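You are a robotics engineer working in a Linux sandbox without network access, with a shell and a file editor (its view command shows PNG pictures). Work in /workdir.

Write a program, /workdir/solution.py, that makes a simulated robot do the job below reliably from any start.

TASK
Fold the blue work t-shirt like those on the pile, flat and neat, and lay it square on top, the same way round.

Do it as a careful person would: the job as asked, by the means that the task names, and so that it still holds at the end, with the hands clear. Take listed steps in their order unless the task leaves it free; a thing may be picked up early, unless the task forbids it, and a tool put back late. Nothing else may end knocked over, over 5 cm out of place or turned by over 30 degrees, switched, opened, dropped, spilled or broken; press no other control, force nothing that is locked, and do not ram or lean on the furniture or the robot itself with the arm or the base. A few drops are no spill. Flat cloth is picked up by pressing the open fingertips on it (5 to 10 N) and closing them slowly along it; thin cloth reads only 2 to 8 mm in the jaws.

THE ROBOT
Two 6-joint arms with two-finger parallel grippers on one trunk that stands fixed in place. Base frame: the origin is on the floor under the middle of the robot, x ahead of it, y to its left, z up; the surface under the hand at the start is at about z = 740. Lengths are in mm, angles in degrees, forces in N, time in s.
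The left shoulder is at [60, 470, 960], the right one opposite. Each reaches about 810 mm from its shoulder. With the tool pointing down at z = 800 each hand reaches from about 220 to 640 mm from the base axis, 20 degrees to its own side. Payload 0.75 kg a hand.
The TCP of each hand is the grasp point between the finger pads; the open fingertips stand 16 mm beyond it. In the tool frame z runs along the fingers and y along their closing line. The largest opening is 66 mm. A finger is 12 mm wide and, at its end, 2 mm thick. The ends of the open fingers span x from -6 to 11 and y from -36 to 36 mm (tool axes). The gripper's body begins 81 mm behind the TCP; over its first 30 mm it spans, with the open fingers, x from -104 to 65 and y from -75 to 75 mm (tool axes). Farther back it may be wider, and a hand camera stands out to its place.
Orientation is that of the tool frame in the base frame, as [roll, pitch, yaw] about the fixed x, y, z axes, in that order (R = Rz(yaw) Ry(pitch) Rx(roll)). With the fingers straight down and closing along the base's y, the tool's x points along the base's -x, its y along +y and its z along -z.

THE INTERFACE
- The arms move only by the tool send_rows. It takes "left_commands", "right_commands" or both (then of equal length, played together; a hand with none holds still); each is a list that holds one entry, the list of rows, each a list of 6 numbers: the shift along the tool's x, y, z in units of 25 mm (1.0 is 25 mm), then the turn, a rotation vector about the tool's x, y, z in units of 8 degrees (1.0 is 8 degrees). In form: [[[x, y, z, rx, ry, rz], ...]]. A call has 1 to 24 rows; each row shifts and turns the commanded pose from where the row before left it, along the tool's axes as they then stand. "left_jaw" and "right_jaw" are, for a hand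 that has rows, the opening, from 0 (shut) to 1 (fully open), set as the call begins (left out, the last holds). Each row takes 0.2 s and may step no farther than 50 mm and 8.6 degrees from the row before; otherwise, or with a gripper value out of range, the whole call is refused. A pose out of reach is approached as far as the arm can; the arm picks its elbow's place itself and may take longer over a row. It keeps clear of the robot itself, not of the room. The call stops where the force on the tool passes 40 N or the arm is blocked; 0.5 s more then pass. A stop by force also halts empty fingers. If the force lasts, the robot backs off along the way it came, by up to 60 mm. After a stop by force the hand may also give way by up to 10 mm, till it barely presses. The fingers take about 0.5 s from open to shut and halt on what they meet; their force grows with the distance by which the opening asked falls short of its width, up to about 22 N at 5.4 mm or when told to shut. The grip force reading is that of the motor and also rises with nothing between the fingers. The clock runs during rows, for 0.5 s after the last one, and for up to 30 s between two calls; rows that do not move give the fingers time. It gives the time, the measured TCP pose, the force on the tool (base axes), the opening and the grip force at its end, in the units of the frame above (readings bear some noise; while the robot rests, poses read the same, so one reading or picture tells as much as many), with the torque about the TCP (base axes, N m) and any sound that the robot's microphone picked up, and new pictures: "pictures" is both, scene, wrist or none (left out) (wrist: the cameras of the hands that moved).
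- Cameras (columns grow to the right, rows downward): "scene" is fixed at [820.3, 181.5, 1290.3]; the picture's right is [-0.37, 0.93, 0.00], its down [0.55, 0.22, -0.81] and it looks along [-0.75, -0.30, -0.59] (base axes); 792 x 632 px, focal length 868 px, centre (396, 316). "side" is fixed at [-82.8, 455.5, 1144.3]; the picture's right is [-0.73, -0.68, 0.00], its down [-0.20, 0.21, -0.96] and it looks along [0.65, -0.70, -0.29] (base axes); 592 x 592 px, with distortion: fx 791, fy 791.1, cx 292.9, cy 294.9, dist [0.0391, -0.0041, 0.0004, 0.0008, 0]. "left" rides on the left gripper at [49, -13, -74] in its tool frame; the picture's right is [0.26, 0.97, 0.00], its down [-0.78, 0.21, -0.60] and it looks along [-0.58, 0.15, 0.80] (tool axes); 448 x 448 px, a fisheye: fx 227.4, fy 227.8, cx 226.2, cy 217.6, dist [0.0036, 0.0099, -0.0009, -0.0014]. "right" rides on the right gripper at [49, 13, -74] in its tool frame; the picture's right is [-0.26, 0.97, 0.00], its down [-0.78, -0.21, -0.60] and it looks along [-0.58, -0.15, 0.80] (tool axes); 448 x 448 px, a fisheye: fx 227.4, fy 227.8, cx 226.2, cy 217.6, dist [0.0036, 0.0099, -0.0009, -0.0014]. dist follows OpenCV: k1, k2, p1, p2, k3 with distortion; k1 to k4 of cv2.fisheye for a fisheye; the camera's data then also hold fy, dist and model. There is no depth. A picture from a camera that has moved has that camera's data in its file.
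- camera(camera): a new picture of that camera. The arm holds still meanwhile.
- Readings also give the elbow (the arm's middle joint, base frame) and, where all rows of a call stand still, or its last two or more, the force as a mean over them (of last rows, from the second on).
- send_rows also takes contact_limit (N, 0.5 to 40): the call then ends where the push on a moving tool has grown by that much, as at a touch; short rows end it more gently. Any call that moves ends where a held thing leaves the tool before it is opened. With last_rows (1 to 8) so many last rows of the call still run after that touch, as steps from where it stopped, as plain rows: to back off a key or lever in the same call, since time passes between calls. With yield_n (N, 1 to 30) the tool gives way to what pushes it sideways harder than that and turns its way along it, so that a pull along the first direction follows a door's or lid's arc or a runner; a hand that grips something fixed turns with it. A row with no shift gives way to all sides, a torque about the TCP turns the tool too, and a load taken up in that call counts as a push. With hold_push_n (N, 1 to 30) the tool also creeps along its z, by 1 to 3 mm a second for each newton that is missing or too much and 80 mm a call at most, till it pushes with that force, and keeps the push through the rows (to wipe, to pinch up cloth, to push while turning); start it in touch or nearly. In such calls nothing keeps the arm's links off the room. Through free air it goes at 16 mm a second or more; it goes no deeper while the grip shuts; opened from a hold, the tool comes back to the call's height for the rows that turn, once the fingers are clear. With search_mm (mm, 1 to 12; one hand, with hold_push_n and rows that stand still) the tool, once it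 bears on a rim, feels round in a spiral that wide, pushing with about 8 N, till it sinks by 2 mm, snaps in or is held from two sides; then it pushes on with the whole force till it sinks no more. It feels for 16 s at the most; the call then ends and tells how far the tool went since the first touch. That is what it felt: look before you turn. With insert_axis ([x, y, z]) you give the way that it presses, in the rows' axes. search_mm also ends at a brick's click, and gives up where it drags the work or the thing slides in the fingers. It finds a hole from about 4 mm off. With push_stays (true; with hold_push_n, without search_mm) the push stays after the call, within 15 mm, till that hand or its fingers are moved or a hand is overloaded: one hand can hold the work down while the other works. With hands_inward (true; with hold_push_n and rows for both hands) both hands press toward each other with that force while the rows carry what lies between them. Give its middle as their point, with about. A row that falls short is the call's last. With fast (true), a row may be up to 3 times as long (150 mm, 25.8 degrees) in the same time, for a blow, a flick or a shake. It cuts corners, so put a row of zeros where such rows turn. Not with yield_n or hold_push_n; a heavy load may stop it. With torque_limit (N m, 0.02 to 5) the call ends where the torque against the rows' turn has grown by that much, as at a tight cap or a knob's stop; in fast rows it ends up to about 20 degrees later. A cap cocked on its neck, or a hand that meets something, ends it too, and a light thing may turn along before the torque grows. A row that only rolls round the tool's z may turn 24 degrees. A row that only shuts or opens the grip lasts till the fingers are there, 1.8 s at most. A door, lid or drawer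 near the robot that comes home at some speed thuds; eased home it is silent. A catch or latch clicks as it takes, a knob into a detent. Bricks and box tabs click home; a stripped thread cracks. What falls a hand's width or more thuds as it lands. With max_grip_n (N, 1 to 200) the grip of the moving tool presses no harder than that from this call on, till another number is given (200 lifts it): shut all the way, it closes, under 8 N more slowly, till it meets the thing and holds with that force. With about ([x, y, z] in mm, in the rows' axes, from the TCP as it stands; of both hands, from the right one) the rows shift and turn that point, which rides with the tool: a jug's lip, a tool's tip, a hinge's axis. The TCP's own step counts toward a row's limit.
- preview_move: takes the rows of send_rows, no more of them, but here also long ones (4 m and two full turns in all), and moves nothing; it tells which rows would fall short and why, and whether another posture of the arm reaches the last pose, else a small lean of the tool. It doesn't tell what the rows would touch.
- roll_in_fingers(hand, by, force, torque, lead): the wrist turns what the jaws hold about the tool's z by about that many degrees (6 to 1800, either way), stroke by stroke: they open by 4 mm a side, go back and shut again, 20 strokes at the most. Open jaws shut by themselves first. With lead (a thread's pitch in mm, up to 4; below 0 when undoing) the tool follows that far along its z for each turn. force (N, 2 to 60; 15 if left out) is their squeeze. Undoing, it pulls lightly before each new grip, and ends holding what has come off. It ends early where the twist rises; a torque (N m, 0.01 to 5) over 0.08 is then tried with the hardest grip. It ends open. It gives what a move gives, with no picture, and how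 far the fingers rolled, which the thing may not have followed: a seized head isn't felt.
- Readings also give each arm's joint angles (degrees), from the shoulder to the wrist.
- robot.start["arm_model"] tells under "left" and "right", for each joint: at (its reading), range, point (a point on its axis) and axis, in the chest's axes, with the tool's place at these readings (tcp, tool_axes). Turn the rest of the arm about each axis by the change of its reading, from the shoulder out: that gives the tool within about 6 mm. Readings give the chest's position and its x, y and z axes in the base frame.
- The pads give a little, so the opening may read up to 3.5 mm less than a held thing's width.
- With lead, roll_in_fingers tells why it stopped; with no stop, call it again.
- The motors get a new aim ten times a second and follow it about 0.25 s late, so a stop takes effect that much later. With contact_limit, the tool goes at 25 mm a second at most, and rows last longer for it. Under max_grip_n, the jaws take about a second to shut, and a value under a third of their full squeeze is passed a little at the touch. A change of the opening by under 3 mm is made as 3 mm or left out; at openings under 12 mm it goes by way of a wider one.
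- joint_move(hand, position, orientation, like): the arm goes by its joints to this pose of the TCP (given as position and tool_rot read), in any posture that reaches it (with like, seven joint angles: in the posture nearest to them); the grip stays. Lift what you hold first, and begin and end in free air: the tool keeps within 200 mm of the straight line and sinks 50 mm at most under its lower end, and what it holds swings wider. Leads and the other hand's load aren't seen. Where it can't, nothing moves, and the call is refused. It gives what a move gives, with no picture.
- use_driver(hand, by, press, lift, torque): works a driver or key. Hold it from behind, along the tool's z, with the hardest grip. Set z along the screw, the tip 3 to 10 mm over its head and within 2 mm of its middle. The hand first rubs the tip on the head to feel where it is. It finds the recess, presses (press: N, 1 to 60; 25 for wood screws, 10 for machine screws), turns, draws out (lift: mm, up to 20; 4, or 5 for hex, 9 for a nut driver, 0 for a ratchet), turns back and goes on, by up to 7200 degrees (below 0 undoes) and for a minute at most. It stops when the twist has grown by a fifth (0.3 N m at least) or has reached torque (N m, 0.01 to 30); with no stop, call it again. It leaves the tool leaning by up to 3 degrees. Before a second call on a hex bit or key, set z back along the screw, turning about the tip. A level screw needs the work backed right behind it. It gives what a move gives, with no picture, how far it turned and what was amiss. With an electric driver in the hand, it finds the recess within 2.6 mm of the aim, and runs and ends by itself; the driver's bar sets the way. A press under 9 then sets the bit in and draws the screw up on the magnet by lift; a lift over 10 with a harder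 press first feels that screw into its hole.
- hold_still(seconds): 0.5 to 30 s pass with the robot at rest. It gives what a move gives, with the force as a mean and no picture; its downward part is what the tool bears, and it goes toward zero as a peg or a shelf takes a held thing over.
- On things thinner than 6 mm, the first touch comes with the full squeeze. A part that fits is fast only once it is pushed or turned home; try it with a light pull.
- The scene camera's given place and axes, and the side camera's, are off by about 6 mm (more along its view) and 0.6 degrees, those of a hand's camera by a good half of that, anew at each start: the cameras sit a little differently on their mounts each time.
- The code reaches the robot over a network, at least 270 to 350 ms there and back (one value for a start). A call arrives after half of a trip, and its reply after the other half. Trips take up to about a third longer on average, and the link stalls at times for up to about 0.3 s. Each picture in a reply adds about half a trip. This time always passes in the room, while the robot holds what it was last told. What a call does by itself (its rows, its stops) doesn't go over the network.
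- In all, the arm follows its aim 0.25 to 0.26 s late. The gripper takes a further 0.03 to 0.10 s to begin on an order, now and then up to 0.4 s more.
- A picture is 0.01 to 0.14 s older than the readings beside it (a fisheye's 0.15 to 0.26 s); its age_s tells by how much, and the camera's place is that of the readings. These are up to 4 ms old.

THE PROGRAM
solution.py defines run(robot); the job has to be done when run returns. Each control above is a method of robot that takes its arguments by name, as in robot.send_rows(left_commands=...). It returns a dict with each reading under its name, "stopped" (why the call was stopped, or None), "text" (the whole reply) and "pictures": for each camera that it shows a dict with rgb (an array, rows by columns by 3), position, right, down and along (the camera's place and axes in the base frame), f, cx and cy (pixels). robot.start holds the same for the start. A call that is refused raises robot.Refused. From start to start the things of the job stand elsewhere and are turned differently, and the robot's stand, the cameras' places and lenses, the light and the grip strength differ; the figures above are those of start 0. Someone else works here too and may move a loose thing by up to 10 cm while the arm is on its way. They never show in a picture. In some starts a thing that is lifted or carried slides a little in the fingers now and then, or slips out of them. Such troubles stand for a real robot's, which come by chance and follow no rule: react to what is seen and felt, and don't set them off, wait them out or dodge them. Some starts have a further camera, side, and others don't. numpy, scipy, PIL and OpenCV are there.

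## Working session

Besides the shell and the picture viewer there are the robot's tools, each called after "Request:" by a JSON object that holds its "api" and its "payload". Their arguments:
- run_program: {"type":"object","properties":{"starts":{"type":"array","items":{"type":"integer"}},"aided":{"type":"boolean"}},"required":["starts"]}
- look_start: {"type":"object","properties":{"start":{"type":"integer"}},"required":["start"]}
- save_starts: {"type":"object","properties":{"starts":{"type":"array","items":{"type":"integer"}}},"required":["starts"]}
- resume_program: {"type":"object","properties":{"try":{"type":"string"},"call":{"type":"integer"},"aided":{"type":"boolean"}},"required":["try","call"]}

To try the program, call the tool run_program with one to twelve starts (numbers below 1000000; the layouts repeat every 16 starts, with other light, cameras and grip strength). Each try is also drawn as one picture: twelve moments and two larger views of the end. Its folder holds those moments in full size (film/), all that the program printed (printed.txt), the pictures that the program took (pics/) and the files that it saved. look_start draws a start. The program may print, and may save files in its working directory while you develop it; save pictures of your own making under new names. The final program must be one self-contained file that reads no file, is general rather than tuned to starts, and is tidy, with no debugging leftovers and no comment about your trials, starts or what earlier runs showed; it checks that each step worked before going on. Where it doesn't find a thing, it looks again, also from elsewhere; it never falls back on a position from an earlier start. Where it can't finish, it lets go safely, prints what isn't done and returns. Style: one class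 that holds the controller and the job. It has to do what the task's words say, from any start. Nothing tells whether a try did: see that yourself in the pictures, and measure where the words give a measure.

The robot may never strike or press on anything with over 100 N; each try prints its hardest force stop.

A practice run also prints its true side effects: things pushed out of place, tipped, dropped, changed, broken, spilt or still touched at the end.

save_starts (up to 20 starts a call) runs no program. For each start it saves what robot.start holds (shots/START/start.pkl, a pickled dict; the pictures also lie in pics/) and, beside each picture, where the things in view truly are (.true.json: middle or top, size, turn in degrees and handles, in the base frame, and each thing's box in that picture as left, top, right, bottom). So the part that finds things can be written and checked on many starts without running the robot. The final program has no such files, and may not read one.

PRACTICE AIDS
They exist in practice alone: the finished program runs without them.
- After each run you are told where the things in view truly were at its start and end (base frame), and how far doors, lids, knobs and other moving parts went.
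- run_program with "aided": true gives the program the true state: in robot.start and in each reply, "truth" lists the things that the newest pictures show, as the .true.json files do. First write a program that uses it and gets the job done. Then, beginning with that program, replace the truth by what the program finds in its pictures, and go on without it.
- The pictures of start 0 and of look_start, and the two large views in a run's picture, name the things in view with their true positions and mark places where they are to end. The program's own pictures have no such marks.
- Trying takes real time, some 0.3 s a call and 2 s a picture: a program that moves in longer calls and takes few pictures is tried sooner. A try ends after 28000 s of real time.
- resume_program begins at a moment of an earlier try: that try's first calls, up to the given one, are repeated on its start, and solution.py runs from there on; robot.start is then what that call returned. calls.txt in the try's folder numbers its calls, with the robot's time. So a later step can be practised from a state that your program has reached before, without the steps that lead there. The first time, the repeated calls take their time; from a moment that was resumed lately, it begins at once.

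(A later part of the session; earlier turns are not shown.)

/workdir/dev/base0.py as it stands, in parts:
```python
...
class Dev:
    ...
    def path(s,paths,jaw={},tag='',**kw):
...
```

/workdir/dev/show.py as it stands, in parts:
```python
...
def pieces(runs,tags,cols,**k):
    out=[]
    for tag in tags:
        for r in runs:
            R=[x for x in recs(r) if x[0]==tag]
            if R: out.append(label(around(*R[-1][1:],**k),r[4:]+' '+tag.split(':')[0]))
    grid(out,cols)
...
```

Request:
{"api": "run_program", "payload": {"starts": [13,8,12,4,0,7,1,5], "aided": true}}

```text
start 13: the program ran to its end; ended at 237 s after 81 calls; force stops 0; side effects: none; picture: runs/019_start13/film.png
truly, at the start (base frame, mm): blue work t-shirt middle [438.0, 106.0, 744.0], its own corners (two of the hem, then the upper outer ends) [[238.0, -264.0, 742.0], [605.0, -251.0, 742.0], [694.0, 300.0, 742.0], [211.0, 278.0, 658.0]], the middle of its top edge [445.0, 416.0, 742.0], 78% lying open
truly, at the end (base frame, mm): blue work t-shirt middle [436.0, -420.0, 790.0], its own corners (two of the hem, then the upper outer ends) [[568.0, -377.0, 781.0], [566.0, -474.0, 781.0], [514.0, -385.0, 786.0], [496.0, -466.0, 788.0]], the middle of its top edge [623.0, -413.0, 781.0], 30% lying open; folded blue t-shirt middle [450.0, -426.0, 769.0], turned -89.0 degrees; folded blue t-shirt middle [443.0, -423.0, 750.0], turned -91.0 degrees
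The shirt lies folded on the pile.

start 8: the program ran to its end; ended at 296 s after 105 calls; force stops 0; side effects: none; picture: runs/019_start8/film.png
truly, at the start (base frame, mm): blue work t-shirt middle [438.0, 56.0, 744.0], its own corners (two of the hem, then the upper outer ends) [[238.0, -314.0, 742.0], [605.0, -302.0, 742.0], [695.0, 250.0, 742.0], [211.0, 228.0, 658.0]], the middle of its top edge [445.0, 366.0, 742.0], 78% lying open; folded blue t-shirt middle [461.0, -492.0, 769.0], turned -90.0 degrees; folded blue t-shirt middle [455.0, -486.0, 750.0], turned -92.0 degrees
truly, at the end (base frame, mm): blue work t-shirt middle [439.0, -480.0, 792.0], its own corners (two of the hem, then the upper outer ends) [[590.0, -425.0, 781.0], [550.0, -518.0, 781.0], [494.0, -454.0, 780.0], [500.0, -537.0, 799.0]], the middle of its top edge [621.0, -471.0, 781.0], 28% lying open; folded blue t-shirt middle [461.0, -470.0, 769.0], turned -89.0 degrees; folded blue t-shirt middle [454.0, -469.0, 750.0], turned -90.0 degrees
Not done: the shirt doesn't lie square on the pile

start 12: the program ran to its end; ended at 301 s after 105 calls; force stops 0; side effects: none; picture: runs/019_start12/film.png
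truly, at the start (base frame, mm): blue work t-shirt middle [438.0, 56.0, 744.0], its own corners (two of the hem, then the upper outer ends) [[238.0, -314.0, 742.0], [605.0, -302.0, 742.0], [695.0, 250.0, 742.0], [211.0, 228.0, 658.0]], the middle of its top edge [445.0, 366.0, 742.0], 78% lying open; folded blue t-shirt middle [551.0, -494.0, 769.0], turned -88.0 degrees; folded blue t-shirt middle [545.0, -489.0, 750.0], turned -90.0 degrees
truly, at the end (base frame, mm): blue work t-shirt middle [526.0, -503.0, 791.0], its own corners (two of the hem, then the upper outer ends) [[652.0, -457.0, 781.0], [671.0, -543.0, 781.0], [624.0, -484.0, 782.0], [560.0, -544.0, 799.0]], the middle of its top edge [708.0, -506.0, 782.0], 29% lying open; folded blue t-shirt middle [549.0, -490.0, 769.0], turned -89.0 degrees; folded blue t-shirt middle [540.0, -485.0, 750.0], turned -90.0 degrees
The shirt lies folded on the pile.

start 4: the program ran to its end; ended at 301 s after 105 calls; force stops 0; side effects: none; picture: runs/019_start4/film.png
truly, at the start (base frame, mm): blue work t-shirt middle [438.0, 6.0, 744.0], its own corners (two of the hem, then the upper outer ends) [[238.0, -364.0, 742.0], [605.0, -352.0, 742.0], [695.0, 200.0, 742.0], [211.0, 178.0, 658.0]], the middle of its top edge [445.0, 316.0, 742.0], 78% lying open; folded blue t-shirt middle [513.0, -540.0, 769.0], turned -90.0 degrees; folded blue t-shirt middle [507.0, -534.0, 750.0], turned -93.0 degrees
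truly, at the end (base frame, mm): blue work t-shirt middle [484.0, -535.0, 791.0], its own corners (two of the hem, then the upper outer ends) [[630.0, -486.0, 781.0], [588.0, -548.0, 781.0], [534.0, -527.0, 780.0], [525.0, -586.0, 802.0]], the middle of its top edge [676.0, -533.0, 781.0], 30% lying open; folded blue t-shirt middle [514.0, -532.0, 769.0], turned -91.0 degrees; folded blue t-shirt middle [507.0, -532.0, 750.0], turned -92.0 degrees
Not done: the shirt doesn't lie square on the pile

start 0: the program ran to its end; ended at 310 s after 107 calls; force stops 0; side effects: none; picture: runs/019_start0/film.png
truly, at the start (base frame, mm): blue work t-shirt middle [438.0, 6.0, 744.0], its own corners (two of the hem, then the upper outer ends) [[238.0, -364.0, 742.0], [605.0, -352.0, 742.0], [695.0, 200.0, 742.0], [211.0, 178.0, 658.0]], the middle of its top edge [445.0, 316.0, 742.0], 78% lying open
truly, at the end (base frame, mm): blue work t-shirt middle [412.0, -528.0, 792.0], its own corners (two of the hem, then the upper outer ends) [[542.0, -469.0, 781.0], [541.0, -575.0, 781.0], [479.0, -505.0, 780.0], [467.0, -571.0, 789.0]], the middle of its top edge [597.0, -520.0, 781.0], 29% lying open; folded blue t-shirt middle [431.0, -537.0, 769.0], turned -88.0 degrees; folded blue t-shirt middle [425.0, -531.0, 750.0], turned -89.0 degrees
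The shirt lies folded on the pile.

start 7: the program ran to its end; ended at 304 s after 107 calls; force stops 0; side effects: none; picture: runs/019_start7/film.png
truly, at the start (base frame, mm): blue work t-shirt middle [438.0, -44.0, 744.0], its own corners (two of the hem, then the upper outer ends) [[238.0, -414.0, 742.0], [605.0, -402.0, 742.0], [695.0, 150.0, 742.0], [211.0, 128.0, 658.0]], the middle of its top edge [445.0, 266.0, 742.0], 78% lying open
truly, at the end (base frame, mm): blue work t-shirt middle [438.0, -587.0, 792.0], its own corners (two of the hem, then the upper outer ends) [[587.0, -565.0, 781.0], [564.0, -620.0, 781.0], [477.0, -586.0, 780.0], [467.0, -637.0, 802.0]], the middle of its top edge [615.0, -599.0, 781.0], 27% lying open; folded blue t-shirt middle [470.0, -574.0, 769.0], turned -92.0 degrees; folded blue t-shirt middle [463.0, -574.0, 750.0], turned -93.0 degrees
The shirt lies folded on the pile.

start 1: the program ran to its end; ended at 289 s after 98 calls; force stops 0; side effects: none; picture: runs/019_start1/film.png
truly, at the start (base frame, mm): blue work t-shirt middle [438.0, -94.0, 744.0], its own corners (two of the hem, then the upper outer ends) [[238.0, -464.0, 742.0], [605.0, -451.0, 742.0], [694.0, 100.0, 742.0], [211.0, 78.0, 658.0]], the middle of its top edge [445.0, 216.0, 742.0], 78% lying open
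truly, at the end (base frame, mm): blue work t-shirt middle [443.0, -626.0, 792.0], its own corners (two of the hem, then the upper outer ends) [[592.0, -582.0, 781.0], [545.0, -642.0, 781.0], [493.0, -599.0, 780.0], [490.0, -680.0, 797.0]], the middle of its top edge [624.0, -616.0, 781.0], 28% lying open; folded blue t-shirt middle [466.0, -618.0, 769.0], turned -87.0 degrees; folded blue t-shirt middle [460.0, -615.0, 750.0], turned -88.0 degrees
The shirt lies folded on the pile.

start 5: the program ran to its end; ended at 329 s after 111 calls; force stops 0; side effects: none; picture: runs/019_start5/film.png
truly, at the start (base frame, mm): blue work t-shirt middle [438.0, -94.0, 744.0], its own corners (two of the hem, then the upper outer ends) [[238.0, -464.0, 742.0], [605.0, -452.0, 742.0], [695.0, 100.0, 742.0], [211.0, 78.0, 658.0]], the middle of its top edge [445.0, 216.0, 742.0], 78% lying open; folded blue t-shirt middle [516.0, -625.0, 769.0], turned -90.0 degrees; folded blue t-shirt middle [510.0, -619.0, 750.0], turned -92.0 degrees
truly, at the end (base frame, mm): blue work t-shirt middle [475.0, -627.0, 790.0], its own corners (two of the hem, then the upper outer ends) [[631.0, -574.0, 781.0], [575.0, -654.0, 788.0], [533.0, -595.0, 780.0], [540.0, -685.0, 793.0]], the middle of its top edge [657.0, -643.0, 781.0], 29% lying open; folded blue t-shirt middle [506.0, -618.0, 769.0], turned -91.0 degrees; folded blue t-shirt middle [501.0, -617.0, 750.0], turned -92.0 degrees
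The shirt lies folded on the pile.
```

```bash
cd /workdir; cat dev/show.py; for k in 13 8 12 4 0 7 1 5; do echo == $k; grep -E "^(FOUND|NOTE (checked|collar|lean|spots)|   TEXT)" runs/019_start$k/log.txt | cut -c1-230; done
```

```text
import sys; sys.path.insert(0,'/workdir/dev')
from sheet import *
def around(V,T,half=(230,230),res=1.4,z=None):
    p=T['piece']; m=p['middle']; z=z or (p['top']+max(742,p['top']-16))/2
    return mosaic([v for v in V if v[0] in('left','right')],res=res,box=(m[0]-half[0],m[0]+half[0],m[1]-half[1],m[1]+half[1]),z=z)
def pieces(runs,tags,cols,**k):
    out=[]
    for tag in tags:
        for r in runs:
            R=[x for x in recs(r) if x[0]==tag]
            if R: out.append(label(around(*R[-1][1:],**k),r[4:]+' '+tag.split(':')[0]))
    grid(out,cols)
def snaps(runs,tags,cols,cam='scene',scale=.55):
    out=[]
    for r in runs:
        for t,V,T in recs(r):
            if t.startswith('snap') and any(x in t for x in tags) and V[0][0]==cam: out.append(label(cv2.resize(V[0][1]['rgb'],None,fx=scale,fy=scale,interpolation=cv2.INTER_AREA),r[4:]+t[4:]))
    grid(out,cols)
== 13
FOUND survey:pile mark=[ 414.9 -436.1] top=770.6 ang=1.0 tri=1.9 low=-154 high=201 sides=[-140.8  138.3] L=355 W=279 mid=[ 438.7 -434.4] cpu=1.0
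FOUND survey:shirt mark=[447.6 216.3] top=742.2 ang=88.8 tri=88.9 low=-481 high=210 sides=[-203.3  185.9] L=691 W=389 mid=[436.   80.9] cpu=0.6
NOTE spots {'hem': [np.float64(-488.23300913741275), np.float64(-482.2780581479717), np.float64(-473.1566654809502)], 'seam': np.float64(-203.0887583492434), 'spots': {'right': array([283.1,  57.1]), 'left': array([544.4,  66.7])}
NOTE lean {'lean': 10, 'shifts': []}
FOUND fold_across:shirt mark=[445.2  23.3] top=745.0 ang=98.8 tri=95.2 low=-152 high=208 sides=[-238.3  213.5] L=360 W=452 mid=[428.7  49.3] cpu=0.8
NOTE collar {'tips': [array([202.6, -74.9]), array([201.4,  78.5])]}
NOTE lean {'lean': 25, 'shifts': []}
FOUND :pile mark=[ 415.8 -436.4] top=770.9 ang=1.6 tri=0.9 low=-155 high=202 sides=[-139.   138.5] L=356 W=277 mid=[ 439.4 -435.5] cpu=0.4
FOUND slide_pile:pile mark=[ 398.  -179.9] top=771.0 ang=6.2 tri=7.3 low=-154 high=203 sides=[-137.   136.5] L=357 W=274 mid=[ 422.3 -177. ] cpu=0.4
FOUND slide_pile:pile mark=[385.9 -33.9] top=771.2 ang=-2.0 tri=-0.1 low=-155 high=203 sides=[-257.6  137.1] L=358 W=395 mid=[412.2  25.5] cpu=0.4
FOUND :unpatted shirt mark=[401.7 -17.1] top=794.9 ang=-1.0 tri=1.2 low=-168 high=194 sides=[-138.2  151.2] L=362 W=289 mid=[414.7 -23.8] cpu=0.3
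FOUND check_fold:folded shirt mark=[402.  -16.7] top=794.8 ang=-1.0 tri=1.1 low=-167 high=194 sides=[-137.9  151.1] L=361 W=289 mid=[415.2 -23.6] cpu=0.3
NOTE checked {'beyond': array([ 2.3, 23. ,  9. , -1.4]), 'offset': array([ 15.7, -17.5]), 'turn': np.float64(2.1)}
FOUND put_pile_back/slide_pile:pile mark=[ 419.7 -220.5] top=795.1 ang=6.0 tri=10.1 low=-162 high=199 sides=[-138.7  149.5] L=361 W=288 mid=[ 438.8 -223.9] cpu=0.3
FOUND put_pile_back/slide_pile:pile mark=[ 432.1 -422.5] top=795.4 ang=1.2 tri=1.8 low=-162 high=196 sides=[-138.3  148.8] L=358 W=287 mid=[ 448.9 -427.4] cpu=0.4
== 8
FOUND survey:pile mark=[ 431.1 -491.6] top=769.7 ang=-1.0 tri=0.0 low=-154 high=204 sides=[-140.9  138.1] L=358 W=279 mid=[ 456.6 -490.6] cpu=1.0
FOUND survey:shirt mark=[446.3 171.2] top=742.2 ang=89.4 tri=89.8 low=-480 high=209 sides=[-204.   185.4] L=689 W=389 mid=[435.6  35.9] cpu=0.8
NOTE lean {'lean': 0, 'shifts': []}
FOUND draw_within_reach:shirt mark=[450.9 185. ] top=747.3 ang=90.2 tri=84.6 low=-481 high=200 sides=[-211.9  177.2] L=681 W=389 mid=[434.1  44.2] cpu=0.7
NOTE spots {'hem': [np.float64(-480.7664392975965), np.float64(-482.5400293944523), np.float64(-479.13911738225795)], 'seam': np.float64(-212.63993128922064), 'spots': {'right': array([280.8,  29.6]), 'left': array([551.5,  32.1])
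NOTE lean {'lean': 10, 'shifts': []}
FOUND fold_across:shirt mark=[434.5  40.2] top=745.2 ang=101.6 tri=98.6 low=-144 high=205 sides=[-226.3  237.3] L=349 W=464 mid=[433.8  71.2] cpu=0.8
NOTE collar {'tips': [array([199.6, -78.1]), array([201.4,  76.1])]}
NOTE lean {'lean': 25, 'shifts': []}
FOUND :pile mark=[ 431.2 -491.8] top=769.9 ang=-1.0 tri=-0.2 low=-154 high=204 sides=[-138.7  137.4] L=358 W=276 mid=[ 456.6 -491.6] cpu=0.4
FOUND slide_pile:pile mark=[ 406.6 -180. ] top=770.0 ang=7.4 tri=8.8 low=-155 high=204 sides=[-136.6  137.1] L=359 W=274 mid=[ 430.9 -177.1] cpu=0.4
FOUND slide_pile:pile mark=[392.1 -86.9] top=770.1 ang=7.0 tri=9.0 low=-156 high=204 sides=[-257.8  138.4] L=360 W=396 mid=[408.8 -24.7] cpu=0.4
FOUND slide_pile:pile mark=[393.2 -33.9] top=770.3 ang=-2.2 tri=0.3 low=-156 high=204 sides=[-257.9  140.1] L=360 W=398 mid=[419.5  24. ] cpu=0.4
FOUND :unpatted shirt mark=[398.3  -7.3] top=793.4 ang=-0.4 tri=-3.9 low=-157 high=198 sides=[-128.8  161.4] L=355 W=290 mid=[419.  -23.8] cpu=0.4
FOUND check_fold:folded shirt mark=[398.2  -8. ] top=793.6 ang=-0.4 tri=-3.0 low=-157 high=196 sides=[-129.3  161.5] L=352 W=291 mid=[417.7 -24.2] cpu=0.3
NOTE checked {'beyond': array([ 1.6, 20. , -3.9, -0.7]), 'offset': array([  4.6, -26. ]), 'turn': np.float64(-2.3)}
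FOUND put_pile_back/slide_pile:pile mark=[ 408.5 -204.8] top=794.0 ang=7.2 tri=3.9 low=-153 high=199 sides=[-129.2  149. ] L=352 W=278 mid=[ 432.5 -211.8] cpu=0.3
FOUND put_pile_back/slide_pile:pile mark=[ 423.6 -341. ] top=794.3 ang=7.4 tri=3.7 low=-152 high=199 sides=[-129.4  147.4] L=351 W=277 mid=[ 448.2 -346.9] cpu=0.3
FOUND put_pile_back/slide_pile:pile mark=[ 432.4 -465.4] top=794.7 ang=2.0 tri=-1.5 low=-152 high=200 sides=[-128.8  146.7] L=351 W=275 mid=[ 456.6 -473.5] cpu=0.4
== 12
FOUND survey:pile mark=[ 527.6 -499.1] top=772.2 ang=1.6 tri=2.6 low=-155 high=203 sides=[-140.6  137.8] L=358 W=278 mid=[ 551.1 -497.1] cpu=1.1
FOUND survey:shirt mark=[446.1 170. ] top=741.9 ang=90.0 tri=90.3 low=-484 high=209 sides=[-204.9  185.1] L=693 W=390 mid=[436.2  32.9] cpu=0.8
NOTE lean {'lean': 0, 'shifts': []}
FOUND draw_within_reach:shirt mark=[450.8 185.6] top=746.9 ang=90.4 tri=78.9 low=-487 high=204 sides=[-209.7  177. ] L=691 W=387 mid=[435.4  44.3] cpu=0.8
NOTE spots {'hem': [np.float64(-488.2294664471506), np.float64(-486.86398216880593), np.float64(-482.5535034697027)], 'seam': np.float64(-208.3361690174948), 'spots': {'right': array([285.6,  24.7]), 'left': array([551.9,  32.2])}
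NOTE lean {'lean': 10, 'shifts': []}
FOUND fold_across:shirt mark=[431.4  27.8] top=746.2 ang=103.0 tri=94.4 low=-148 high=207 sides=[-228.3  235.7] L=355 W=464 mid=[428.4  57.2] cpu=0.9
NOTE collar {'tips': [array([195. , -79.7]), array([205.3,  74.2])]}
NOTE lean {'lean': 25, 'shifts': []}
FOUND :pile mark=[ 528.2 -498.7] top=772.0 ang=1.4 tri=2.6 low=-154 high=202 sides=[-137.9  137.9] L=356 W=276 mid=[ 552.3 -498.1] cpu=0.4
FOUND slide_pile:pile mark=[ 486.1 -300.2] top=771.9 ang=24.4 tri=25.7 low=-155 high=203 sides=[-137.1  138.9] L=358 W=276 mid=[ 508.1 -291.2] cpu=0.4
FOUND slide_pile:pile mark=[ 432.6 -182.8] top=771.7 ang=24.8 tri=25.2 low=-156 high=201 sides=[-137.4  138.4] L=357 W=276 mid=[ 453.3 -173.8] cpu=0.4
FOUND slide_pile:pile mark=[407.4 -38.4] top=771.5 ang=-2.2 tri=-0.4 low=-156 high=203 sides=[-257.4  137.4] L=358 W=395 mid=[433.2  20.6] cpu=0.4
FOUND :unpatted shirt mark=[414.5 -36.6] top=794.2 ang=-1.0 tri=3.6 low=-161 high=194 sides=[-150.8  143.4] L=355 W=294 mid=[431.  -33.2] cpu=0.3
FOUND check_fold:folded shirt mark=[414.5 -39.2] top=793.3 ang=-2.2 tri=3.2 low=-161 high=195 sides=[-153.7  142.5] L=356 W=296 mid=[431.9 -34.3] cpu=0.3
NOTE checked {'beyond': array([10.6, 15.3, -0.6, 10.3]), 'offset': array([7.1, 0.6]), 'turn': np.float64(4.6)}
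FOUND put_pile_back/slide_pile:pile mark=[ 466.6 -243.1] top=793.3 ang=21.2 tri=26.1 low=-161 high=195 sides=[-152.9  139.4] L=356 W=292 mid=[ 480.3 -230.5] cpu=0.3
FOUND put_pile_back/slide_pile:pile mark=[ 513.3 -373.7] top=793.3 ang=16.6 tri=21.2 low=-160 high=196 sides=[-153.1  137.6] L=356 W=291 mid=[ 528.2 -361.1] cpu=0.3
FOUND put_pile_back/slide_pile:pile mark=[ 528.9 -513.2] top=793.3 ang=-0.6 tri=4.1 low=-159 high=196 sides=[-153.6  133. ] L=355 W=287 mid=[ 547.7 -503.1] cpu=0.4
== 4
FOUND survey:pile mark=[ 493.1 -536.2] top=773.5 ang=-0.0 tri=-0.0 low=-154 high=201 sides=[-139.9  137.6] L=356 W=278 mid=[ 516.6 -535. ] cpu=1.2
FOUND survey:shirt mark=[451.5 121.4] top=742.1 ang=90.0 tri=89.8 low=-478 high=208 sides=[-205.3  182.2] L=686 W=388 mid=[440.  -13.4] cpu=0.8
NOTE lean {'lean': 0, 'shifts': []}
FOUND draw_within_reach:shirt mark=[462.5 184.4] top=749.0 ang=91.2 tri=78.9 low=-481 high=202 sides=[-216.2  171.7] L=683 W=388 mid=[443.1  44.2] cpu=0.6
NOTE spots {'hem': [np.float64(-477.60041298092597), np.float64(-483.6077200200754), np.float64(-482.8883740014736)], 'seam': np.float64(-216.34084170531878), 'spots': {'right': array([291.3,  29.4]), 'left': array([565.7,  29.9])
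NOTE lean {'lean': 10, 'shifts': []}
FOUND fold_across:shirt mark=[426.5  26. ] top=746.0 ang=100.4 tri=97.3 low=-154 high=207 sides=[-210.9  234.1] L=361 W=445 mid=[433.1  54.2] cpu=0.8
NOTE collar {'tips': [array([201.9, -80.8]), array([204.4,  72.5])]}
NOTE lean {'lean': 25, 'shifts': []}
FOUND :pile mark=[ 493.7 -536.2] top=773.4 ang=-1.2 tri=0.1 low=-154 high=202 sides=[-137.8  137.5] L=356 W=275 mid=[ 518.  -536.6] cpu=0.4
FOUND slide_pile:pile mark=[ 431.8 -230. ] top=773.2 ang=17.0 tri=18.3 low=-154 high=201 sides=[-135.6  137. ] L=355 W=273 mid=[ 454.1 -223.8] cpu=0.4
FOUND slide_pile:pile mark=[ 399.8 -122.2] top=773.1 ang=13.4 tri=15.1 low=-154 high=201 sides=[-258.   136.1] L=354 W=394 mid=[408.4 -57.5] cpu=0.4
FOUND slide_pile:pile mark=[390.5 -38.9] top=772.9 ang=-2.4 tri=-0.4 low=-152 high=202 sides=[-257.9  136.4] L=354 W=394 mid=[417.8  20.8] cpu=0.5
FOUND :unpatted shirt mark=[386.  -10.1] top=795.5 ang=-1.2 tri=-4.3 low=-152 high=205 sides=[-129.2  162.4] L=357 W=292 mid=[411.9 -27.2] cpu=0.3
FOUND check_fold:folded shirt mark=[387.  -11.3] top=794.9 ang=-1.2 tri=-3.9 low=-157 high=204 sides=[-130.1  161.4] L=361 W=291 mid=[410.4 -27.5] cpu=0.3
NOTE checked {'beyond': array([15.7, 17.4, -0.1,  6.8]), 'offset': array([ -3.7, -27.6]), 'turn': np.float64(-3.5)}
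FOUND put_pile_back/slide_pile:pile mark=[ 422.3 -222.2] top=795.0 ang=17.8 tri=15.7 low=-156 high=205 sides=[-129.6  155.4] L=362 W=285 mid=[ 449.5 -227. ] cpu=0.3
FOUND put_pile_back/slide_pile:pile mark=[ 469.3 -375. ] top=795.0 ang=10.0 tri=8.1 low=-156 high=207 sides=[-130.3  154.4] L=364 W=285 mid=[ 496.3 -382.4] cpu=0.3
FOUND put_pile_back/slide_pile:pile mark=[ 486.9 -515. ] top=795.1 ang=-0.4 tri=-3.3 low=-156 high=207 sides=[-129.7  155.4] L=363 W=285 mid=[ 512.3 -528.1] cpu=0.3
== 0
FOUND survey:pile mark=[ 418.1 -540.9] top=765.4 ang=0.8 tri=1.6 low=-157 high=205 sides=[-141.9  140.8] L=362 W=283 mid=[ 442.5 -540.1] cpu=0.8
FOUND survey:shirt mark=[449.6 117.3] top=741.9 ang=89.6 tri=89.3 low=-479 high=210 sides=[-206.2  183.6] L=689 W=390 mid=[437.4 -16.9] cpu=0.6
NOTE lean {'lean': 0, 'shifts': []}
FOUND draw_within_reach:shirt mark=[459.8 189.1] top=751.5 ang=90.6 tri=83.4 low=-483 high=200 sides=[-212.5  172.3] L=683 W=385 mid=[441.2  47.7] cpu=0.6
NOTE spots {'hem': [np.float64(-478.7706887287725), np.float64(-482.85440899976845), np.float64(-483.901587411393)], 'seam': np.float64(-212.6400410646449), 'spots': {'right': array([290.8,  31.7]), 'left': array([561.5,  29.4])}}
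NOTE lean {'lean': 10, 'shifts': []}
FOUND fold_across:shirt mark=[429.4  12.1] top=745.9 ang=100.2 tri=98.6 low=-148 high=205 sides=[-223.3  226.6] L=353 W=450 mid=[425.9  40.7] cpu=0.8
NOTE collar {'tips': [array([202.1, -75.7]), array([204.5,  76.6])]}
NOTE lean {'lean': 25, 'shifts': []}
FOUND :pile mark=[ 418.7 -541. ] top=765.2 ang=1.4 tri=1.0 low=-157 high=205 sides=[-141.5  140.3] L=363 W=282 mid=[ 442.6 -539.8] cpu=0.4
FOUND slide_pile:pile mark=[ 396.2 -178.4] top=764.9 ang=4.8 tri=6.5 low=-157 high=206 sides=[-137.9  139. ] L=363 W=277 mid=[ 420.6 -176.9] cpu=0.4
FOUND slide_pile:pile mark=[385.7 -35.8] top=764.7 ang=-1.6 tri=-0.6 low=-156 high=206 sides=[-257.2  138.4] L=361 W=396 mid=[412.3  22.9] cpu=0.4
FOUND :unpatted shirt mark=[398.2 -16.5] top=786.3 ang=-1.0 tri=5.0 low=-165 high=205 sides=[-145.5  154.4] L=370 W=300 mid=[418.  -21.3] cpu=0.3
FOUND check_fold:folded shirt mark=[397.6 -17.8] top=787.8 ang=-1.0 tri=5.2 low=-165 high=203 sides=[-144.2  153.3] L=368 W=297 mid=[416.5 -22.7] cpu=0.3
NOTE checked {'beyond': array([ 7.1, 24.6, 10.2, -3.9]), 'offset': array([ 11.4, -18.3]), 'turn': np.float64(6.6)}
FOUND put_pile_back/slide_pile:pile mark=[ 390.6 -225.5] top=787.6 ang=-0.0 tri=5.2 low=-159 high=206 sides=[-144.2  148.3] L=366 W=292 mid=[ 414.1 -227.5] cpu=0.3
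FOUND put_pile_back/slide_pile:pile mark=[ 403.  -386.7] top=787.5 ang=11.6 tri=14.4 low=-161 high=205 sides=[-145.8  145.6] L=365 W=291 mid=[ 424.7 -382.2] cpu=0.3
FOUND put_pile_back/slide_pile:pile mark=[ 412.2 -481.1] top=787.5 ang=8.2 tri=11.7 low=-160 high=206 sides=[-145.7  144.8] L=367 W=291 mid=[ 434.9 -477.3] cpu=0.3
FOUND put_pile_back/slide_pile:pile mark=[ 410.5 -533.7] top=787.3 ang=2.0 tri=4.8 low=-158 high=204 sides=[-147.   146.4] L=363 W=293 mid=[ 433.5 -532.6] cpu=0.3
== 7
FOUND survey:pile mark=[ 442.1 -578. ] top=773.2 ang=-1.0 tri=0.8 low=-152 high=201 sides=[-139.8  136.7] L=353 W=277 mid=[ 466.5 -576.8] cpu=1.0
FOUND survey:shirt mark=[445.9  75. ] top=742.1 ang=89.4 tri=89.4 low=-481 high=210 sides=[-203.7  185.6] L=692 W=389 mid=[435.5 -60.4] cpu=0.9
NOTE lean {'lean': 0, 'shifts': []}
FOUND draw_within_reach:shirt mark=[461.  182.1] top=747.8 ang=90.8 tri=79.0 low=-486 high=201 sides=[-219.1  168. ] L=686 W=387 mid=[437.5  39.2] cpu=0.7
NOTE spots {'hem': [np.float64(-481.31267590739844), np.float64(-488.2843465003492), np.float64(-489.80273361223124)], 'seam': np.float64(-219.1300086834127), 'spots': {'right': array([286. ,  31.3]), 'left': array([563.2,  26.7])
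NOTE lean {'lean': 10, 'shifts': []}
FOUND fold_across:shirt mark=[429.2   9.7] top=746.8 ang=105.6 tri=95.6 low=-128 high=205 sides=[-224.4  245.1] L=333 W=470 mid=[428.8  49.5] cpu=0.8
NOTE collar {'tips': [array([192.1, -77.5]), array([197.3,  76.6])]}
NOTE lean {'lean': 25, 'shifts': []}
FOUND :pile mark=[ 443.1 -577.4] top=772.9 ang=-1.0 tri=0.1 low=-153 high=202 sides=[-137.3  137.3] L=356 W=275 mid=[ 467.8 -577.8] cpu=0.4
FOUND slide_pile:pile mark=[ 404.9 -179.9] top=772.6 ang=9.0 tri=9.8 low=-154 high=200 sides=[-134.8  137.1] L=354 W=272 mid=[ 427.9 -177.4] cpu=0.4
FOUND slide_pile:pile mark=[391.7 -84.6] top=772.4 ang=8.2 tri=9.6 low=-155 high=200 sides=[-257.6  136.5] L=355 W=394 mid=[405.7 -21.4] cpu=0.4
FOUND slide_pile:pile mark=[393.9 -36.1] top=772.2 ang=-1.8 tri=0.8 low=-155 high=201 sides=[-257.1  136.4] L=356 W=394 mid=[418.4  23.5] cpu=0.4
FOUND :unpatted shirt mark=[380.8 -15.7] top=793.9 ang=-1.4 tri=-6.1 low=-139 high=202 sides=[-131.5  152.2] L=341 W=284 mid=[412.2 -26.8] cpu=0.3
FOUND check_fold:folded shirt mark=[381.4 -15.7] top=794.3 ang=-1.6 tri=-5.3 low=-139 high=201 sides=[-131.8  153. ] L=340 W=285 mid=[411.8 -27.1] cpu=0.3
NOTE checked {'beyond': array([ 11.1,  17.3, -13.9,  11.3]), 'offset': array([-12.9, -20.2]), 'turn': np.float64(-4.3)}
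FOUND put_pile_back/slide_pile:pile mark=[ 393.9 -217.2] top=794.2 ang=5.8 tri=3.0 low=-137 high=203 sides=[-131.   149.3] L=339 W=280 mid=[ 427.6 -223. ] cpu=0.3
FOUND put_pile_back/slide_pile:pile mark=[ 423.5 -428.3] top=794.0 ang=4.2 tri=1.7 low=-137 high=204 sides=[-131.7  148.7] L=341 W=280 mid=[ 457.2 -434.3] cpu=0.3
FOUND put_pile_back/slide_pile:pile mark=[ 429.1 -570.2] top=793.9 ang=-3.0 tri=-6.0 low=-137 high=204 sides=[-134.   148.9] L=341 W=283 mid=[ 462.1 -579.4] cpu=0.3
== 1
FOUND survey:pile mark=[ 442.2 -625.4] top=774.4 ang=2.4 tri=3.1 low=-153 high=202 sides=[-139.6  135.7] L=355 W=275 mid=[ 466.9 -622.4] cpu=1.0
FOUND survey:shirt mark=[449.6  24.7] top=742.0 ang=90.0 tri=89.6 low=-481 high=210 sides=[-205.8  184.2] L=691 W=390 mid=[ 438.8 -110.9] cpu=0.7
NOTE lean {'lean': 0, 'shifts': []}
FOUND draw_within_reach:shirt mark=[452.8 180.5] top=746.1 ang=91.6 tri=90.1 low=-482 high=210 sides=[-213.8  176.5] L=692 W=390 mid=[438.   44.3] cpu=0.7
NOTE spots {'hem': [np.float64(-480.2954848703897), np.float64(-482.0196074397286), np.float64(-486.061283955886)], 'seam': np.float64(-213.55473724701721), 'spots': {'right': array([285.6,  22. ]), 'left': array([557.2,  23.8])}}
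NOTE lean {'lean': 10, 'shifts': []}
FOUND fold_across:shirt mark=[435.3  22.2] top=746.0 ang=99.8 tri=97.6 low=-149 high=204 sides=[-229.1  239.1] L=353 W=468 mid=[435.5  50.1] cpu=0.9
NOTE collar {'tips': [array([200.4, -78.3]), array([203.1,  74.9])]}
NOTE lean {'lean': 25, 'shifts': []}
FOUND :pile mark=[ 443.5 -624.8] top=774.7 ang=2.6 tri=3.0 low=-154 high=200 sides=[-137.7  136.4] L=353 W=274 mid=[ 466.3 -623.1] cpu=0.4
FOUND slide_pile:pile mark=[ 396.  -177.4] top=774.9 ang=7.4 tri=8.3 low=-153 high=200 sides=[-135.1  135.3] L=353 W=270 mid=[ 418.9 -174.5] cpu=0.4
FOUND slide_pile:pile mark=[387. -37.] top=775.2 ang=-1.8 tri=-0.1 low=-153 high=214 sides=[-256.3  137. ] L=367 W=393 mid=[419.4  21.7] cpu=0.4
FOUND :unpatted shirt mark=[388. -20.] top=799.0 ang=-0.6 tri=-0.1 low=-157 high=192 sides=[-131.9  150. ] L=349 W=282 mid=[405.8 -29.2] cpu=0.3
FOUND check_fold:folded shirt mark=[387.7 -22.5] top=799.6 ang=-1.0 tri=0.4 low=-155 high=193 sides=[-133.7  148.5] L=348 W=282 mid=[406.5 -30.2] cpu=0.4
NOTE checked {'beyond': array([  4.1,  11.6, -10.1,   0.9]), 'offset': array([  0.5, -14.5]), 'turn': np.float64(1.1)}
FOUND put_pile_back/slide_pile:pile mark=[ 399.6 -223.3] top=800.0 ang=5.4 tri=5.2 low=-157 high=194 sides=[-133.2  143.2] L=351 W=276 mid=[ 418.7 -226.6] cpu=0.3
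FOUND put_pile_back/slide_pile:pile mark=[ 431.3 -476.9] top=800.4 ang=6.6 tri=6.1 low=-156 high=195 sides=[-133.2  142.8] L=351 W=276 mid=[ 451.2 -479.4] cpu=0.3
FOUND put_pile_back/slide_pile:pile mark=[ 440.7 -617.7] top=800.7 ang=2.4 tri=2.0 low=-156 high=196 sides=[-133.5  143.7] L=351 W=277 mid=[ 460.9 -622. ] cpu=0.3
== 5
FOUND survey:pile mark=[ 481.9 -623.6] top=770.2 ang=-1.0 tri=0.3 low=-154 high=204 sides=[-140.7  137.3] L=358 W=278 mid=[ 506.7 -622.3] cpu=0.9
FOUND survey:shirt mark=[440.6  23.8] top=742.0 ang=89.4 tri=89.9 low=-480 high=211 sides=[-203.8  186.1] L=692 W=390 mid=[ 430.4 -110.4] cpu=0.7
NOTE lean {'lean': 0, 'shifts': [np.float64(5.859628771605017)]}
FOUND draw_within_reach:shirt mark=[440.6 237.1] top=744.1 ang=91.6 tri=86.7 low=-482 high=183 sides=[-225.  196.] L=665 W=421 mid=[430.2  87.7] cpu=0.6
NOTE spots {'hem': [np.float64(-474.6823971050527), np.float64(-482.3399644577537), np.float64(-495.12822948051405)], 'seam': np.float64(-224.39710535311738), 'spots': {'right': array([270. ,  82.5]), 'left': array([545.3,  69.9])
NOTE lean {'lean': 10, 'shifts': []}
FOUND fold_across:shirt mark=[429.2  15.5] top=746.3 ang=95.8 tri=98.8 low=-162 high=206 sides=[-222.1  277.6] L=368 W=500 mid=[454.6  40.2] cpu=0.8
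NOTE collar {'tips': [array([203.4, -71.5]), array([200.4,  80.7])]}
NOTE lean {'lean': 25, 'shifts': []}
FOUND :pile mark=[ 482.3 -623.2] top=770.3 ang=-0.6 tri=0.0 low=-155 high=203 sides=[-139.7  137.8] L=358 W=278 mid=[ 506.2 -622.5] cpu=0.4
FOUND slide_pile:pile mark=[ 415.  -184.8] top=770.5 ang=11.8 tri=12.9 low=-155 high=202 sides=[-136.   137.2] L=357 W=273 mid=[ 437.9 -180.6] cpu=0.4
FOUND slide_pile:pile mark=[399.4 -91.6] top=770.6 ang=7.8 tri=9.4 low=-155 high=203 sides=[-257.   137.6] L=358 W=395 mid=[414.8 -29.3] cpu=0.4
FOUND slide_pile:pile mark=[407.6 -42. ] top=770.5 ang=-2.2 tri=-0.2 low=-156 high=204 sides=[-257.1  138.8] L=360 W=396 mid=[434.1  16.2] cpu=0.4
FOUND :unpatted shirt mark=[408.3 -29.9] top=793.2 ang=-2.4 tri=-4.0 low=-168 high=196 sides=[-140.9  147.6] L=364 W=288 mid=[421.9 -33.9] cpu=0.3
FOUND check_fold:folded shirt mark=[408.1 -31. ] top=793.3 ang=-2.2 tri=-3.7 low=-166 high=195 sides=[-142.1  146.4] L=361 W=288 mid=[422.5 -33.7] cpu=0.3
NOTE checked {'beyond': array([22.2, 15.2, -8.4,  6.9]), 'offset': array([  0.2, -11. ]), 'turn': np.float64(-2.3)}
FOUND put_pile_back/slide_pile:pile mark=[ 417.  -216.7] top=793.6 ang=2.6 tri=4.6 low=-165 high=200 sides=[-138.4  139.7] L=365 W=278 mid=[ 434.5 -216.6] cpu=0.3
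FOUND put_pile_back/slide_pile:pile mark=[ 467.  -488.8] top=793.7 ang=2.4 tri=5.9 low=-166 high=203 sides=[-140.4  137.5] L=368 W=278 mid=[ 485.6 -486.6] cpu=0.3
FOUND put_pile_back/slide_pile:pile mark=[ 474.6 -585.3] top=793.9 ang=-1.4 tri=2.2 low=-165 high=204 sides=[-139.1  137.8] L=369 W=277 mid=[ 494.  -585.2] cpu=0.4
FOUND put_pile_back/slide_pile:pile mark=[ 468.7 -624.6] top=794.0 ang=-8.6 tri=-5.4 low=-166 high=203 sides=[-139.6  138.3] L=369 W=278 mid=[ 487.2 -626.7] cpu=0.4
```

```bash
cd /workdir; cat > /tmp/v.py <<'E'
import sys; sys.path.insert(0,'/workdir/dev')
from show import *
runs=['019_start%d'%k for k in (13,8,12,4,0,7,1,5)]
pieces(runs,['put_pile_back/slide_pile:pile'],4,half=(240,200),res=1.0)
E
python3 /tmp/v.py; cp tmp/o.jpg tmp/o1.jpg; cat dev/tab2.py; cat dev/sheet.py | head -60
```

```text
import sys,re,ast,numpy as np
np.set_printoptions(precision=0,suppress=True,linewidth=200)
for run in sys.argv[2:]:
    L=[l.rstrip() for l in open(f'/workdir/runs/{sys.argv[1]}_start{run}/log.txt',errors='ignore')]
    w={}; print('==',run)
    for i,l in enumerate(L):
        if ' w=' in l and 'tip=' in l: w[l.split()[3]]=float(l.split(' w=')[1].split()[0])
        if l.startswith('FOUND fold_across'):
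            T=ast.literal_eval(L[i+1][L[i+1].index('{'):]); print('   H',l[30:110],'hem',T.get('own_corners',[0,0])[:2],'neck',T.get('neck'))
        if l.startswith(('NOTE laid','NOTE released','NOTE patted')):
            T={x.split()[1]:ast.literal_eval(x[x.index('{'):]) for x in L[i+1:i+4] if x.startswith('TRUTH')}
            c=np.array(T['upper']['centre'][:2]); a=np.radians(T['upper']['yaw']+90); R=np.array([[np.cos(a),np.sin(a)],[np.sin(a),-np.cos(a)]])
            f=lambda p:R@(np.array(p[:2])-c)
            C=sorted((f(p) for p in T['shirt']['corners']),key=lambda q:np.arctan2(q[1],q[0]))
            print(f"  {l[5:-3]:14s} w={w['l']},{w['r']} BL TL TR BR",*C,'hem',*[f(p) for p in T['shirt']['own_corners'][:2]],'neck',f(T['shirt']['neck']),int(T['shirt']['top_z']))
import sys; sys.path.insert(0,'/workdir/dev')
from vis import *
def recs(run): return pickle.load(open(f'/workdir/runs/{run}/recs.pkl','rb'))
def mosaic(views,res=2.5,box=(170,930,-800,560),z=742,truth=None):
    acc=0; wt=0
    x0,x1,y0,y1=box
    xs=np.arange(x1,x0,-res); ys=np.arange(y1,y0,-res)
    P=np.stack([*np.meshgrid(xs,ys,indexing='ij'),np.full((len(xs),len(ys)),z)],-1)
    for n,c in views:
        u,v,ok=project(c,P); h,w=c['rgb'].shape[:2]
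        ok&=(u>2)&(v>2)&(u<w-3)&(v<h-3)
        if c.get('model')=='fisheye': ok&=np.hypot(u-c['cx'],v-c['cy'])<236
        im=cv2.remap(c['rgb'],u.astype('f4'),v.astype('f4'),cv2.INTER_LINEAR).astype('f4')
        dark=((c['rgb'].max(2)<75)&(c['rgb'][...,2].astype(int)-c['rgb'][...,0]<22)).astype('u1'); dark=cv2.dilate(cv2.morphologyEx(dark,cv2.MORPH_OPEN,np.ones((3,3))),np.ones((7,7)))
        dk=cv2.remap(dark,u.astype('f4'),v.astype('f4'),cv2.INTER_NEAREST)
        d=P-c['position']; s=(-d[...,2]/np.linalg.norm(d,axis=-1))**14*(1 if n in('left','right') else .02)*ok*np.where(dk,1e-7,1)
        acc=acc+im*s[...,None]; wt=wt+s
    im=(acc/(wt[...,None]+1e-30)).astype('u1'); o=im.copy()
    for x in range(200,1000,100): r=int((x1-x)/res); cv2.line(o,(0,r),(len(ys),r),(255,0,0),1)
    for y in range(-800,700,100): q=int((y1-y)/res); cv2.line(o,(q,0),(q,len(xs)),(255,0,0),1+(y==0))
    im=cv2.addWeighted(im,.8,o,.2,0)
    if truth:
        for p in truth['own_corners']+[truth['neck']]: cv2.circle(im,(int((y1-p[1])/res),int((x1-p[0])/res)),3,(255,0,255),-1)
    return im
def label(im,t): cv2.putText(im,str(t),(4,16),0,.55,(255,0,0),2); return im
def grid(ims,cols,name='/workdir/tmp/o.jpg'):
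    ims=list(ims); h=max(i.shape[0] for i in ims); w=max(i.shape[1] for i in ims)
    ims=[np.pad(i,((0,h-i.shape[0]+2),(0,w-i.shape[1]+2),(0,0))) for i in ims]
    while len(ims)%cols: ims.append(ims[0]*0)
    save(name,np.vstack([np.hstack(ims[i:i+cols]) for i in range(0,len(ims),cols)]))
def tops(runs,tags,cols=3,**k):
    out=[]
    for r in runs:
        for t,V,T in recs(r):
            if t in tags: out.append(label(mosaic(V,truth=T,**k),r[4:]+' '+t))
    grid(out,cols)
```

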